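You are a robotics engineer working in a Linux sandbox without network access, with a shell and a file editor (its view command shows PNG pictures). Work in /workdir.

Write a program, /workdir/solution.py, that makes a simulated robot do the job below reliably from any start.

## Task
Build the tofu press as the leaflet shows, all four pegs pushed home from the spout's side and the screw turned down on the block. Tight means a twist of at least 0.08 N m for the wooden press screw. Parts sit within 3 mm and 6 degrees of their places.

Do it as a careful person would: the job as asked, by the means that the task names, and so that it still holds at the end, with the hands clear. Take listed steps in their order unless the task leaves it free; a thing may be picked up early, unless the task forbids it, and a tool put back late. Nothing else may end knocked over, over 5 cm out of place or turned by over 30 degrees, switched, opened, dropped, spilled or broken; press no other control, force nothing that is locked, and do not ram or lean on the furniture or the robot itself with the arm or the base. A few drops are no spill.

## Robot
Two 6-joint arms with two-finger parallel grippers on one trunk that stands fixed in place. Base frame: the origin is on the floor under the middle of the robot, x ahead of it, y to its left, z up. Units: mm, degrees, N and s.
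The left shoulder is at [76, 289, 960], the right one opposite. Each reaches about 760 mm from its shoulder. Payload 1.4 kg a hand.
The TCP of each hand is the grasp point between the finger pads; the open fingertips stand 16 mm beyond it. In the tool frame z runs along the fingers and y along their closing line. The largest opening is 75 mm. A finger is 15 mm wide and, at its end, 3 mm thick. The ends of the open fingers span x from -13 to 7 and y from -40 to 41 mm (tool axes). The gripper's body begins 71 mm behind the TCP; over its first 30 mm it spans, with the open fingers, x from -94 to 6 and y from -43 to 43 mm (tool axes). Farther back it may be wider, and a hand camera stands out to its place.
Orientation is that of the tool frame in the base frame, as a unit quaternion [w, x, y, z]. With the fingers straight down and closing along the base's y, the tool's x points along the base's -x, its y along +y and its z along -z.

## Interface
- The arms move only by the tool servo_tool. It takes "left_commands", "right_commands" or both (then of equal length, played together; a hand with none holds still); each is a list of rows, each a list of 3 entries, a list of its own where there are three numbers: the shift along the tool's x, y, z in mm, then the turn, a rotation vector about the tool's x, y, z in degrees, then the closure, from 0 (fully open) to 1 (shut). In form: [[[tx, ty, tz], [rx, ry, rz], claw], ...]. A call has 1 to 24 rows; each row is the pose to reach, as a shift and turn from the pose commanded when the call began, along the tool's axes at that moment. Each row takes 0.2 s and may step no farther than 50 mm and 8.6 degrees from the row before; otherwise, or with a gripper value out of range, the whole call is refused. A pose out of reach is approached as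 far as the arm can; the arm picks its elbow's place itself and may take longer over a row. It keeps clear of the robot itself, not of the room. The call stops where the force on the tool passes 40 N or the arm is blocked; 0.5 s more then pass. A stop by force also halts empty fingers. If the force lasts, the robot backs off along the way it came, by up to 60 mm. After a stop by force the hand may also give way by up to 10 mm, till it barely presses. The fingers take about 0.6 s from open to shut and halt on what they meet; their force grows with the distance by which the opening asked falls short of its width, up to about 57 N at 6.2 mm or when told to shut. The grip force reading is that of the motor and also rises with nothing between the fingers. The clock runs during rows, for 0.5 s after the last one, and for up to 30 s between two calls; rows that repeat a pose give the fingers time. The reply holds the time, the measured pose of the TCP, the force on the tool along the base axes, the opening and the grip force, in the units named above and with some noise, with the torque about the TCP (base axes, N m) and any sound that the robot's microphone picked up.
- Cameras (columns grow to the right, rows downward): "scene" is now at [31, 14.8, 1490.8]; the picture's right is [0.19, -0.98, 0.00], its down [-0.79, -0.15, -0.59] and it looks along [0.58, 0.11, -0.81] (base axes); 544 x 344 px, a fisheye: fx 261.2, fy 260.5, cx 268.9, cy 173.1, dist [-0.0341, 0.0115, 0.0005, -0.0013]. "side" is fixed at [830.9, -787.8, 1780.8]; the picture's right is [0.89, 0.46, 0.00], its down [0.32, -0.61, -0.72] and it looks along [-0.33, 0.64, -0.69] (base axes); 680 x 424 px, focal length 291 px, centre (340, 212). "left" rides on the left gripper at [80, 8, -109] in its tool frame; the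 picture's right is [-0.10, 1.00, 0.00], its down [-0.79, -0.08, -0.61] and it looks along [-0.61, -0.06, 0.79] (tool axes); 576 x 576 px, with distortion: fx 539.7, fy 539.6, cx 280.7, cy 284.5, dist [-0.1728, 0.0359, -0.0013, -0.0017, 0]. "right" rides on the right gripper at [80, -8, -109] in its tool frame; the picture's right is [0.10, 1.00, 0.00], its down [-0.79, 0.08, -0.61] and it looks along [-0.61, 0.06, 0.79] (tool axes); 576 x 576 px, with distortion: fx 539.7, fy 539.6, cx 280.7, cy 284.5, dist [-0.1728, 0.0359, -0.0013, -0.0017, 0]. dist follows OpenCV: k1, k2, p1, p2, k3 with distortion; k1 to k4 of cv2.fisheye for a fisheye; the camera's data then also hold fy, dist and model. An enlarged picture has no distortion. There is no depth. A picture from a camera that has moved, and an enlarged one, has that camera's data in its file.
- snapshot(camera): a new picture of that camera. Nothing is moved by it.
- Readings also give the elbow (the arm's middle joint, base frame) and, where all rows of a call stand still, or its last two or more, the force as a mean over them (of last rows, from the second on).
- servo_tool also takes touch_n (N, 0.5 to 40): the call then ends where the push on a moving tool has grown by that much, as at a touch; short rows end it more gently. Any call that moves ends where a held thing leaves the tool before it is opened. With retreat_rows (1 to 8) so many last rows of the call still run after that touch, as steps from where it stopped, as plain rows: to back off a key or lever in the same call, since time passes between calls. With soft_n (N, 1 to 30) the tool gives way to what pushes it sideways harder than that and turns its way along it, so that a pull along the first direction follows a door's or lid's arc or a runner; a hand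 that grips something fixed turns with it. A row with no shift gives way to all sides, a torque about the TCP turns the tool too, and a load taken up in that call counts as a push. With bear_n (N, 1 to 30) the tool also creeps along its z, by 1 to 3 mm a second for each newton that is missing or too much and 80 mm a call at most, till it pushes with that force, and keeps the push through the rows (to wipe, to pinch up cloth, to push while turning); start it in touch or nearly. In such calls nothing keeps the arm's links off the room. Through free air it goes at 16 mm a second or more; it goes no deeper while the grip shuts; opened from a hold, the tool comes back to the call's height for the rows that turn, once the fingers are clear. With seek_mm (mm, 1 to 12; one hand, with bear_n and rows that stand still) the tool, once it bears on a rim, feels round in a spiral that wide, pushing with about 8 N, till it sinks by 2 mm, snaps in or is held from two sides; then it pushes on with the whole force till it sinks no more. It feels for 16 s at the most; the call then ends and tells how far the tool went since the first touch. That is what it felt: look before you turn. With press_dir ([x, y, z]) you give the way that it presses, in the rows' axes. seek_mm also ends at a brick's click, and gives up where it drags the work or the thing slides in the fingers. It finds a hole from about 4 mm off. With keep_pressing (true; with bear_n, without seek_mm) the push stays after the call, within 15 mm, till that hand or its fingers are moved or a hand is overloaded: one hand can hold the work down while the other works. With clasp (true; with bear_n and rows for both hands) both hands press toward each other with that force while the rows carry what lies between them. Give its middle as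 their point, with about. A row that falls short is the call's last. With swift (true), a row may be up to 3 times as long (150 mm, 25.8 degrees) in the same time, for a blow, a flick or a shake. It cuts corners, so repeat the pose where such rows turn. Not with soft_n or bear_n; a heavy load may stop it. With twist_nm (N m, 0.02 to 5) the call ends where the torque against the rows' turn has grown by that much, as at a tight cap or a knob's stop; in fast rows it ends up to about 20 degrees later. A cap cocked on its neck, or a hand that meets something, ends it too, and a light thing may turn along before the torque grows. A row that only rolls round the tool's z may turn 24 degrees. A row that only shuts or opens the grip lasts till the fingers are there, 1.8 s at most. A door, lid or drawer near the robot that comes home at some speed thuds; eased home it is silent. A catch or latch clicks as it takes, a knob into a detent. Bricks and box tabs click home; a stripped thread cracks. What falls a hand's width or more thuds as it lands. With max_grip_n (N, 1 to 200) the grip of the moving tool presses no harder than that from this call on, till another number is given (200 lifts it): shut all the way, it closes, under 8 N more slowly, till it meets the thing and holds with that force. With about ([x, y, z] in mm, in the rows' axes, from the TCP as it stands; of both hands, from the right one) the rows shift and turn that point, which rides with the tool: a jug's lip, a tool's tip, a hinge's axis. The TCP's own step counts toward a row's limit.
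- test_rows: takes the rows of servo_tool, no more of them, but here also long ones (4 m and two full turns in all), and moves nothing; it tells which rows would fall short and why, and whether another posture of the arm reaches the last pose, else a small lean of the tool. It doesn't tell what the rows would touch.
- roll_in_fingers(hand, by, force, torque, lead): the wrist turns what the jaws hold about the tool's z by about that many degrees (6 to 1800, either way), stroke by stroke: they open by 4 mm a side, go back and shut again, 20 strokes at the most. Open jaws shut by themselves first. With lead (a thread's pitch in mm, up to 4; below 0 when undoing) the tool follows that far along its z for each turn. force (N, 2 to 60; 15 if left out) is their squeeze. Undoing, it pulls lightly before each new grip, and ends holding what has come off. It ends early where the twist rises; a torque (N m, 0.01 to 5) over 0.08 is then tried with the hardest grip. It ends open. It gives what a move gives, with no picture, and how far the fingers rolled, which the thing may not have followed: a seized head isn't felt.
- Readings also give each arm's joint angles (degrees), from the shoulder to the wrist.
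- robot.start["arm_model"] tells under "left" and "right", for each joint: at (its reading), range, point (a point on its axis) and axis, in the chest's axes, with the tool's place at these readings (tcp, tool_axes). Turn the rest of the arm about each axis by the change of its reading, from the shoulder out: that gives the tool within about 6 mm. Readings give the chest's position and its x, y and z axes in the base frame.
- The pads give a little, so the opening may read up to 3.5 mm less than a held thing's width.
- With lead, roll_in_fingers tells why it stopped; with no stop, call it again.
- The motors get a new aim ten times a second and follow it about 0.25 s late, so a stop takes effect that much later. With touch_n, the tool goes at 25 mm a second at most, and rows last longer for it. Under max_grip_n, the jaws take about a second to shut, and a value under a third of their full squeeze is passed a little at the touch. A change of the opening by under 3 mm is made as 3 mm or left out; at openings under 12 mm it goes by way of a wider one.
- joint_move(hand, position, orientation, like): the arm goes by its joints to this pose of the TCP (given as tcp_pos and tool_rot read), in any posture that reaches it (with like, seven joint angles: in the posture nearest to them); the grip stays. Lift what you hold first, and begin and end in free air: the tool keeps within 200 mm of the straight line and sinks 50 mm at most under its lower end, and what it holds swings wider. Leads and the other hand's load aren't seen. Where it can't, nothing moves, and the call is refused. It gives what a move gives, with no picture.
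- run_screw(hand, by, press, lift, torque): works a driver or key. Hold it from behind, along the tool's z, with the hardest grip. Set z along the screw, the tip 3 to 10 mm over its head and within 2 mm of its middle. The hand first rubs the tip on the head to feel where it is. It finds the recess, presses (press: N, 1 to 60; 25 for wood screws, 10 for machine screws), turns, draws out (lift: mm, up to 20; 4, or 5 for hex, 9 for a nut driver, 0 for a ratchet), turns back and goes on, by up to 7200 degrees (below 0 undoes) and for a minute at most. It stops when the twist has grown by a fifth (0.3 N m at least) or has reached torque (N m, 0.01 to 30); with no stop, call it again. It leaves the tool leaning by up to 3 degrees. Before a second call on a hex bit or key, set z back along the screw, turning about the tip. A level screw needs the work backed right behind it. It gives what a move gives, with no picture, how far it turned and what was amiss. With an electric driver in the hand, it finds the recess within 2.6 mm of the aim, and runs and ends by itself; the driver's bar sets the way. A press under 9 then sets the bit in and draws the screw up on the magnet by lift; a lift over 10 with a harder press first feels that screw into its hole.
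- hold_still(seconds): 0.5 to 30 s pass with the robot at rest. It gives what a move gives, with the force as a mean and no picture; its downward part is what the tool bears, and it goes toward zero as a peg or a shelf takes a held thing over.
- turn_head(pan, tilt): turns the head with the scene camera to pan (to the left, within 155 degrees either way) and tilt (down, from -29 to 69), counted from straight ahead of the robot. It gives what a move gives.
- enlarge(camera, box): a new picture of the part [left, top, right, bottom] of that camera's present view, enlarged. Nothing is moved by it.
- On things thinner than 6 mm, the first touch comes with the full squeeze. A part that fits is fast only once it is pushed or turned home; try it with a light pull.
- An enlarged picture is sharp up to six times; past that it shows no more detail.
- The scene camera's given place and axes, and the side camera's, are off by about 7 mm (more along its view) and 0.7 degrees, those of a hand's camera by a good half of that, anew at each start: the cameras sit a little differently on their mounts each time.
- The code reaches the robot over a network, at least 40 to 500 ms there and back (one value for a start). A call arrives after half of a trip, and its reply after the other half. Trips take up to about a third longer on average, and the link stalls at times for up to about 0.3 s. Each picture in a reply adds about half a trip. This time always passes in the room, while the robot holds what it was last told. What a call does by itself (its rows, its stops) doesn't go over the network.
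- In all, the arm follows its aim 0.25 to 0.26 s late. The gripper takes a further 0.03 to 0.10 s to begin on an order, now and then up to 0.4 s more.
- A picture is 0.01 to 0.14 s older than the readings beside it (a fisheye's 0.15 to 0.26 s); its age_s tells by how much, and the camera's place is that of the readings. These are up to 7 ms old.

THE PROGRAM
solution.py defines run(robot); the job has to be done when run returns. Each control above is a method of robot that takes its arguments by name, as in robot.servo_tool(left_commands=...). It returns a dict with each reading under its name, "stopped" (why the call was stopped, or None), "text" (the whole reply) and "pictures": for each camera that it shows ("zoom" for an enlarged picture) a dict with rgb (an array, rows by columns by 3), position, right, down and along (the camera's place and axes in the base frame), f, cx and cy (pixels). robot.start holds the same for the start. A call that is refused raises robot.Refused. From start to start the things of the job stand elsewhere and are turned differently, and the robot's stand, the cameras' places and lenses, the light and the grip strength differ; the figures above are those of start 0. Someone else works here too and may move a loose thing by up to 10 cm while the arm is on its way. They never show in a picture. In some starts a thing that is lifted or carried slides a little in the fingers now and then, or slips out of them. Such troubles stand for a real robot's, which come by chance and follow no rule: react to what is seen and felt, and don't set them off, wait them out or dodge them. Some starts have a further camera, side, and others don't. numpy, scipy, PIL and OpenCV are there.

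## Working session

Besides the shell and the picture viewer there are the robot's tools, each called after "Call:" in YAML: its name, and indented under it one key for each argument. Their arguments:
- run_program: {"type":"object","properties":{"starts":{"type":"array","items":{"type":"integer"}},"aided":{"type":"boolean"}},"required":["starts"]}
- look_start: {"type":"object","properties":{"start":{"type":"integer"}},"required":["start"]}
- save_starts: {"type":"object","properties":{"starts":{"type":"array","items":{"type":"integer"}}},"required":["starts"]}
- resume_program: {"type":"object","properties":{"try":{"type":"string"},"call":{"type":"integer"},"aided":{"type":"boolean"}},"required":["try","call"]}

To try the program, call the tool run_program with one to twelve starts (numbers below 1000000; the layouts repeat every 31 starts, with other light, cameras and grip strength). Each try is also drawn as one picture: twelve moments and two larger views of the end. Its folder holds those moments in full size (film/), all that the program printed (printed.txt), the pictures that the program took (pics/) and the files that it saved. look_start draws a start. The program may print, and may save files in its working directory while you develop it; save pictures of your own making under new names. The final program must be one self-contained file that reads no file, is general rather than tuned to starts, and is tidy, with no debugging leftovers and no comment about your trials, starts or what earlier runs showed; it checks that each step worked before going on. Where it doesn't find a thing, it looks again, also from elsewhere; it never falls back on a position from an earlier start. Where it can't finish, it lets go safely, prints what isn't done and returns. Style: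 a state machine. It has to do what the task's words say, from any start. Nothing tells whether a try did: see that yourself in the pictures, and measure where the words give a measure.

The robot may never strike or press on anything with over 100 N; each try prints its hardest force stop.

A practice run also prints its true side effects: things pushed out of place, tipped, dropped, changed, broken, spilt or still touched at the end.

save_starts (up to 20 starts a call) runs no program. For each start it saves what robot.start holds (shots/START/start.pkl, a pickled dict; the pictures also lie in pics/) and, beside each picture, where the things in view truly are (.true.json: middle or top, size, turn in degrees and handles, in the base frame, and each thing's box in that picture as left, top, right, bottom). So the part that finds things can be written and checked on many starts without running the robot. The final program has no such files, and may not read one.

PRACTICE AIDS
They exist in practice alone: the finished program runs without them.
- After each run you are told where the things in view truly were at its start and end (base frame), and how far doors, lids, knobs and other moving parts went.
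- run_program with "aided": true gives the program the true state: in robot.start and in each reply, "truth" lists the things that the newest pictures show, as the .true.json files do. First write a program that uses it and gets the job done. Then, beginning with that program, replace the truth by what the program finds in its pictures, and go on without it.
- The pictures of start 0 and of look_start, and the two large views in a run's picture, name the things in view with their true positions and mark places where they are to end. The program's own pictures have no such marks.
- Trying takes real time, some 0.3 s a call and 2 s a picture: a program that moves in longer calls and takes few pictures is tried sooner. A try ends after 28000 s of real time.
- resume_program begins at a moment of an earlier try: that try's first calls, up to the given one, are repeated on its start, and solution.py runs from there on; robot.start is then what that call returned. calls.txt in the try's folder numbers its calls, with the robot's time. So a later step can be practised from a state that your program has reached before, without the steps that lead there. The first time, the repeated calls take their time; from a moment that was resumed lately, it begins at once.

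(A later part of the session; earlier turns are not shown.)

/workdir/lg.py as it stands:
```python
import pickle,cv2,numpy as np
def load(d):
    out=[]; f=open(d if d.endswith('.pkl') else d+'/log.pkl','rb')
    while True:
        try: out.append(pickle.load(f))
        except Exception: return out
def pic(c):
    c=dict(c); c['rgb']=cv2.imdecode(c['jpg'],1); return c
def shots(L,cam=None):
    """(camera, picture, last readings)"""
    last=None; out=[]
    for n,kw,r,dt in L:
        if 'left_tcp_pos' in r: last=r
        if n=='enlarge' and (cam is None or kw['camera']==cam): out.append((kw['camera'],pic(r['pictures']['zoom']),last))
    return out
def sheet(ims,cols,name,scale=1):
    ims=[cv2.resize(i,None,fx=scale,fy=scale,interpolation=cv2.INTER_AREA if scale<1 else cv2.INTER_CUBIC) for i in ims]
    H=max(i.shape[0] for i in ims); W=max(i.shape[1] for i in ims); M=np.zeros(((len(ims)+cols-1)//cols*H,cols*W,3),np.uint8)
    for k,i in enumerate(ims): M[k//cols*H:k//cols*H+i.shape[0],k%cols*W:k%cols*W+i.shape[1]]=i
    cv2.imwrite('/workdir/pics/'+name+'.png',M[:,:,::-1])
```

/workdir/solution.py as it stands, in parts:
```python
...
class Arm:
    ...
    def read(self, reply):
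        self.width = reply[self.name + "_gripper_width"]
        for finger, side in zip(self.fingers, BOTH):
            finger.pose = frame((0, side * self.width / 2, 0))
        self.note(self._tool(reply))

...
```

```bash
cd /workdir && ls runs/029_start183 runs/029_start184; grep -n -i "twist\|stroke\|tight\|torque" runs/029_start183/printed.txt | tail -20 | cut -c1-260; cat dbg.py | head -80
```

```text
runs/029_start183:
calls.txt
ck
dev.txt
film
film.png
log.pkl
ov
pics
printed.txt
solution.py

runs/029_start184:
calls.txt
ck
dev.txt
film
film.png
log.pkl
ov
pics
printed.txt
solution.py
13:Not done: peg not fitted, screw not fitted, screw not tight
from prog import *
from lg import *
np.set_printoptions(precision=2,suppress=True,linewidth=170)
def cam_pose(c):
    U,_,V=np.linalg.svd(np.c_[c['right'],c['down'],c['along']]); return frame(c['position'],U@V)
def overlay(picture,bodies,covers=(),img=None,text='',scale=1):
    im=np.clip(picture.rgb,0,255) if img is None else img
    im=(255*(np.clip(im/np.percentile(im,99),0,1))**0.8).astype(np.uint8)
    if scale!=1: im=cv2.resize(im,None,fx=scale,fy=scale,interpolation=cv2.INTER_CUBIC)
    m=Marks(picture,list(bodies),covers)
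    if len(m.point):
        o,w=picture.edges_near(m,4); q=(w*np.exp(-0.5*(o/1.3)**2)).max(1)
        for p,k in zip(m.pixel,q):
            p=(p+.5)*scale-.5
            cv2.circle(im,(int(p[0]*16),int(p[1]*16)),int(14*scale**.5),(0,255,0) if k>.35 else (255,0,255),-1,cv2.LINE_AA,4)
    cv2.putText(im,text,(3,14),0,.5,(255,255,0),1)
    return im
def truth_pose(t):
    n=t['name']; c=np.array(t['centre']); y=t['yaw']; Z=lambda a: turn([0,0,a])
    if 'base' in n: s,R=BASE,Z(y+90)
    elif 'long' in n: s,R=LONG_BOARD,Z(y+90)
    elif 'short' in n: s,R=END_BOARD,Z(y)
    elif 'grate' in n: s,R=GRATE,Z(y+90)
    elif 'lid' in n: s,R=LID,Z(y+90)
    elif 'block' in n: s,R=BLOCK,Z(0)
    elif 'upright' in n: s,R=UPRIGHT,Z(y-90)@turn([0,90,0])
    elif 'beam' in n: s,R=BEAM,Z(y+90)
    elif 'peg' in n: s,R=PEG,Z(y+90)
    else: s,R=SCREW,(Z(y-90)@turn([0,90,0]) if t['tilt']>45 else Z(y+90))
    return s,frame(c-R@((s.lo+s.hi)/2),R)
def from_truth(b,truth,doubt=(.5,.5,.05,.02,.02,.4)):
    out=[]
    for t in truth:
        s,T=truth_pose(t); n=Node(b,t['name'],T,shape=s); n.loosen(doubt); out.append(n)
    return out
```

```bash
cd /workdir && cat lg.py; cat src/x_log.py | head -70; ls runs | grep -E "^02[7-9]" | tr '\n' ' '
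```

```text
import pickle,cv2,numpy as np
def load(d):
    out=[]; f=open(d if d.endswith('.pkl') else d+'/log.pkl','rb')
    while True:
        try: out.append(pickle.load(f))
        except Exception: return out
def pic(c):
    c=dict(c); c['rgb']=cv2.imdecode(c['jpg'],1); return c
def shots(L,cam=None):
    """(camera, picture, last readings)"""
    last=None; out=[]
    for n,kw,r,dt in L:
        if 'left_tcp_pos' in r: last=r
        if n=='enlarge' and (cam is None or kw['camera']==cam): out.append((kw['camera'],pic(r['pictures']['zoom']),last))
    return out
def sheet(ims,cols,name,scale=1):
    ims=[cv2.resize(i,None,fx=scale,fy=scale,interpolation=cv2.INTER_AREA if scale<1 else cv2.INTER_CUBIC) for i in ims]
    H=max(i.shape[0] for i in ims); W=max(i.shape[1] for i in ims); M=np.zeros(((len(ims)+cols-1)//cols*H,cols*W,3),np.uint8)
    for k,i in enumerate(ims): M[k//cols*H:k//cols*H+i.shape[0],k%cols*W:k%cols*W+i.shape[1]]=i
    cv2.imwrite('/workdir/pics/'+name+'.png',M[:,:,::-1])
class Logged:
    def __init__(s,robot):
        s._r=robot; s.Refused=robot.Refused; s.start=robot.start; s._f=open('log.pkl','wb'); s._put('start',{},robot.start,0)
    def _put(s,name,kw,r,dt):
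        d={k:v for k,v in r.items() if k!='pictures'}
        d['pictures']={k:dict({a:b for a,b in c.items() if a!='rgb'},jpg=cv2.imencode('.jpg',c['rgb'],[cv2.IMWRITE_JPEG_QUALITY,97,cv2.IMWRITE_JPEG_SAMPLING_FACTOR,cv2.IMWRITE_JPEG_SAMPLING_FACTOR_444])[1]) for k,c in r.get('pictures',{}).items()}
        pickle.dump((name,kw,d,dt),s._f); s._f.flush()
    def note(s,name,**kw): pickle.dump((name,kw,{},0),s._f); s._f.flush()
    def __getattr__(s,name):
        def call(**kw):
            t=time.time(); r=getattr(s._r,name)(**kw); s._put(name,kw,r,time.time()-t); return r
        return call
027_start142 028_start159 029_start157 029_start172 029_start175 029_start176 029_start177 029_start178 029_start179 029_start180 029_start181 029_start182 029_start183 029_start184 
```

```bash
cd /workdir && diff <(sed -n '/def twist(self, move)/,/return stands/p' runs/029_start184/solution.py) <(sed -n '/def twist(self, move)/,/return stands/p' solution.py) && echo "twist code same"
cat > tq.py <<'E'
from lg import *
import glob
for d in sorted(glob.glob('runs/029_*')):
    L=load(d); last=None; rows=[]
    for i,(n,kw,r,dt) in enumerate(L):
        if n=='servo_tool' and 'twist_nm' in kw:
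            h='left' if 'left_commands' in kw else 'right'
            rows.append((i,h,kw['twist_nm'],round(kw[h+'_commands'][-1][1][2],1),r[h+'_ft_torque'][2]))
    print(d,open(d+'/printed.txt').read().strip().splitlines()[-1][:50])
    print('   ',[(t,a,q) for i,h,t,a,q in rows[-9:]])
E
python3 tq.py
```

```text
twist code same
runs/029_start157 steps 15 troubles 2 calls 1016 clock 2085.5 cpu 18
    [(5, 2.5, 0.11), (5, 2.3, 0.16), (5, 2.3, 0.15), (5, 2.1, 0.15), (5, 2.0, 0.2), (5, 2.2, 0.41), (5, 1.5, 0.65), (5, 0.8, 0.79), (5, 0.7, 1.01)]
runs/029_start172 steps 15 troubles 4 calls 1176 clock 2061.7 cpu 24
    [(5, 2.2, 0.12), (5, 2.0, 0.12), (5, 2.0, 0.14), (5, 1.5, 0.14), (5, 2.0, 0.17), (5, 1.8, 0.14), (5, 1.8, 0.18), (5, 2.0, 0.44), (5, 0.7, 0.64)]
runs/029_start175 steps 15 troubles 2 calls 1122 clock 1764.0 cpu 16
    [(5, 2.3, 0.11), (5, 2.3, 0.15), (5, 2.3, 0.18), (5, 2.4, 0.15), (5, 2.0, 0.17), (5, 2.2, 0.16), (5, 2.3, 0.77), (5, 1.0, 0.93), (5, 0.4, 0.96)]
runs/029_start176 steps 15 troubles 1 calls 1038 clock 1734.6 cpu 18
    [(5, 1.9, 0.14), (5, 1.9, 0.11), (5, 1.8, 0.12), (5, 2.0, 0.12), (5, 1.7, 0.17), (5, 2.0, 0.15), (5, 1.9, 0.94), (5, 0.8, 1.04), (5, 0.4, 1.15)]
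runs/029_start177 steps 15 troubles 0 calls 1057 clock 1812.0 cpu 18
    [(5, 1.8, 0.1), (5, 3.1, 0.09), (5, 1.8, 0.16), (5, 2.4, 0.13), (5, 1.9, 0.19), (5, 1.9, 0.15), (5, 1.8, 0.15), (5, 2.0, 0.6), (5, 0.6, 0.77)]
runs/029_start178 steps 15 troubles 1 calls 1002 clock 1643.1 cpu 16
    [(5, 2.3, 0.08), (5, 2.3, 0.13), (5, 2.3, 0.15), (5, 2.1, 0.12), (5, 2.1, 0.17), (5, 1.9, 0.16), (5, 2.8, 0.27), (5, 1.7, 0.46), (5, 0.8, 0.55)]
runs/029_start179 steps 15 troubles 1 calls 1080 clock 1996.1 cpu 18
    [(5, 2.0, 0.09), (5, 1.7, 0.16), (5, 1.8, 0.15), (5, 1.8, 0.17), (5, 1.8, 0.15), (5, 1.8, 0.18), (5, 1.6, 0.49), (5, 0.9, 0.65), (5, 0.2, 0.67)]
runs/029_start180 steps 15 troubles 0 calls 1038 clock 1791.4 cpu 17
    [(5, 2.4, 0.07), (5, 2.3, 0.09), (5, 2.3, 0.1), (5, 2.3, 0.14), (5, 2.2, 0.1), (5, 2.3, 0.14), (5, 2.5, 0.28), (5, 2.2, 1.0), (5, 0.5, 1.1)]
runs/029_start181 steps 15 troubles 2 calls 1099 clock 1780.7 cpu 20
    [(5, 2.3, 0.12), (5, 3.0, 0.14), (5, 1.8, 0.12), (5, 2.5, 0.16), (5, 2.2, 0.18), (5, 1.8, 0.14), (5, 1.6, 0.49), (5, 0.9, 0.6), (5, 0.2, 0.67)]
runs/029_start182 steps 15 troubles 2 calls 988 clock 1715.8 cpu 181
    [(5, 2.1, 0.14), (5, 2.1, 0.19), (5, 1.9, 0.11), (5, 1.8, 0.21), (5, 2.2, 0.19), (5, 1.5, 0.17), (5, 2.2, 0.25), (5, 1.7, 0.56), (5, -0.0, 0.58)]
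runs/029_start183 steps 13 troubles 12 calls 832 clock 1327.0 cpu 25
    []
runs/029_start184 steps 15 troubles 2 calls 1023 clock 1880.9 cpu 15
    [(5, 2.1, 0.16), (5, 2.0, 0.15), (5, 1.8, 0.16), (5, 1.7, 0.13), (5, 1.7, 0.15), (5, 1.9, 0.15), (5, 1.9, 0.45), (5, 1.6, 0.81), (5, -0.1, 0.81)]
```

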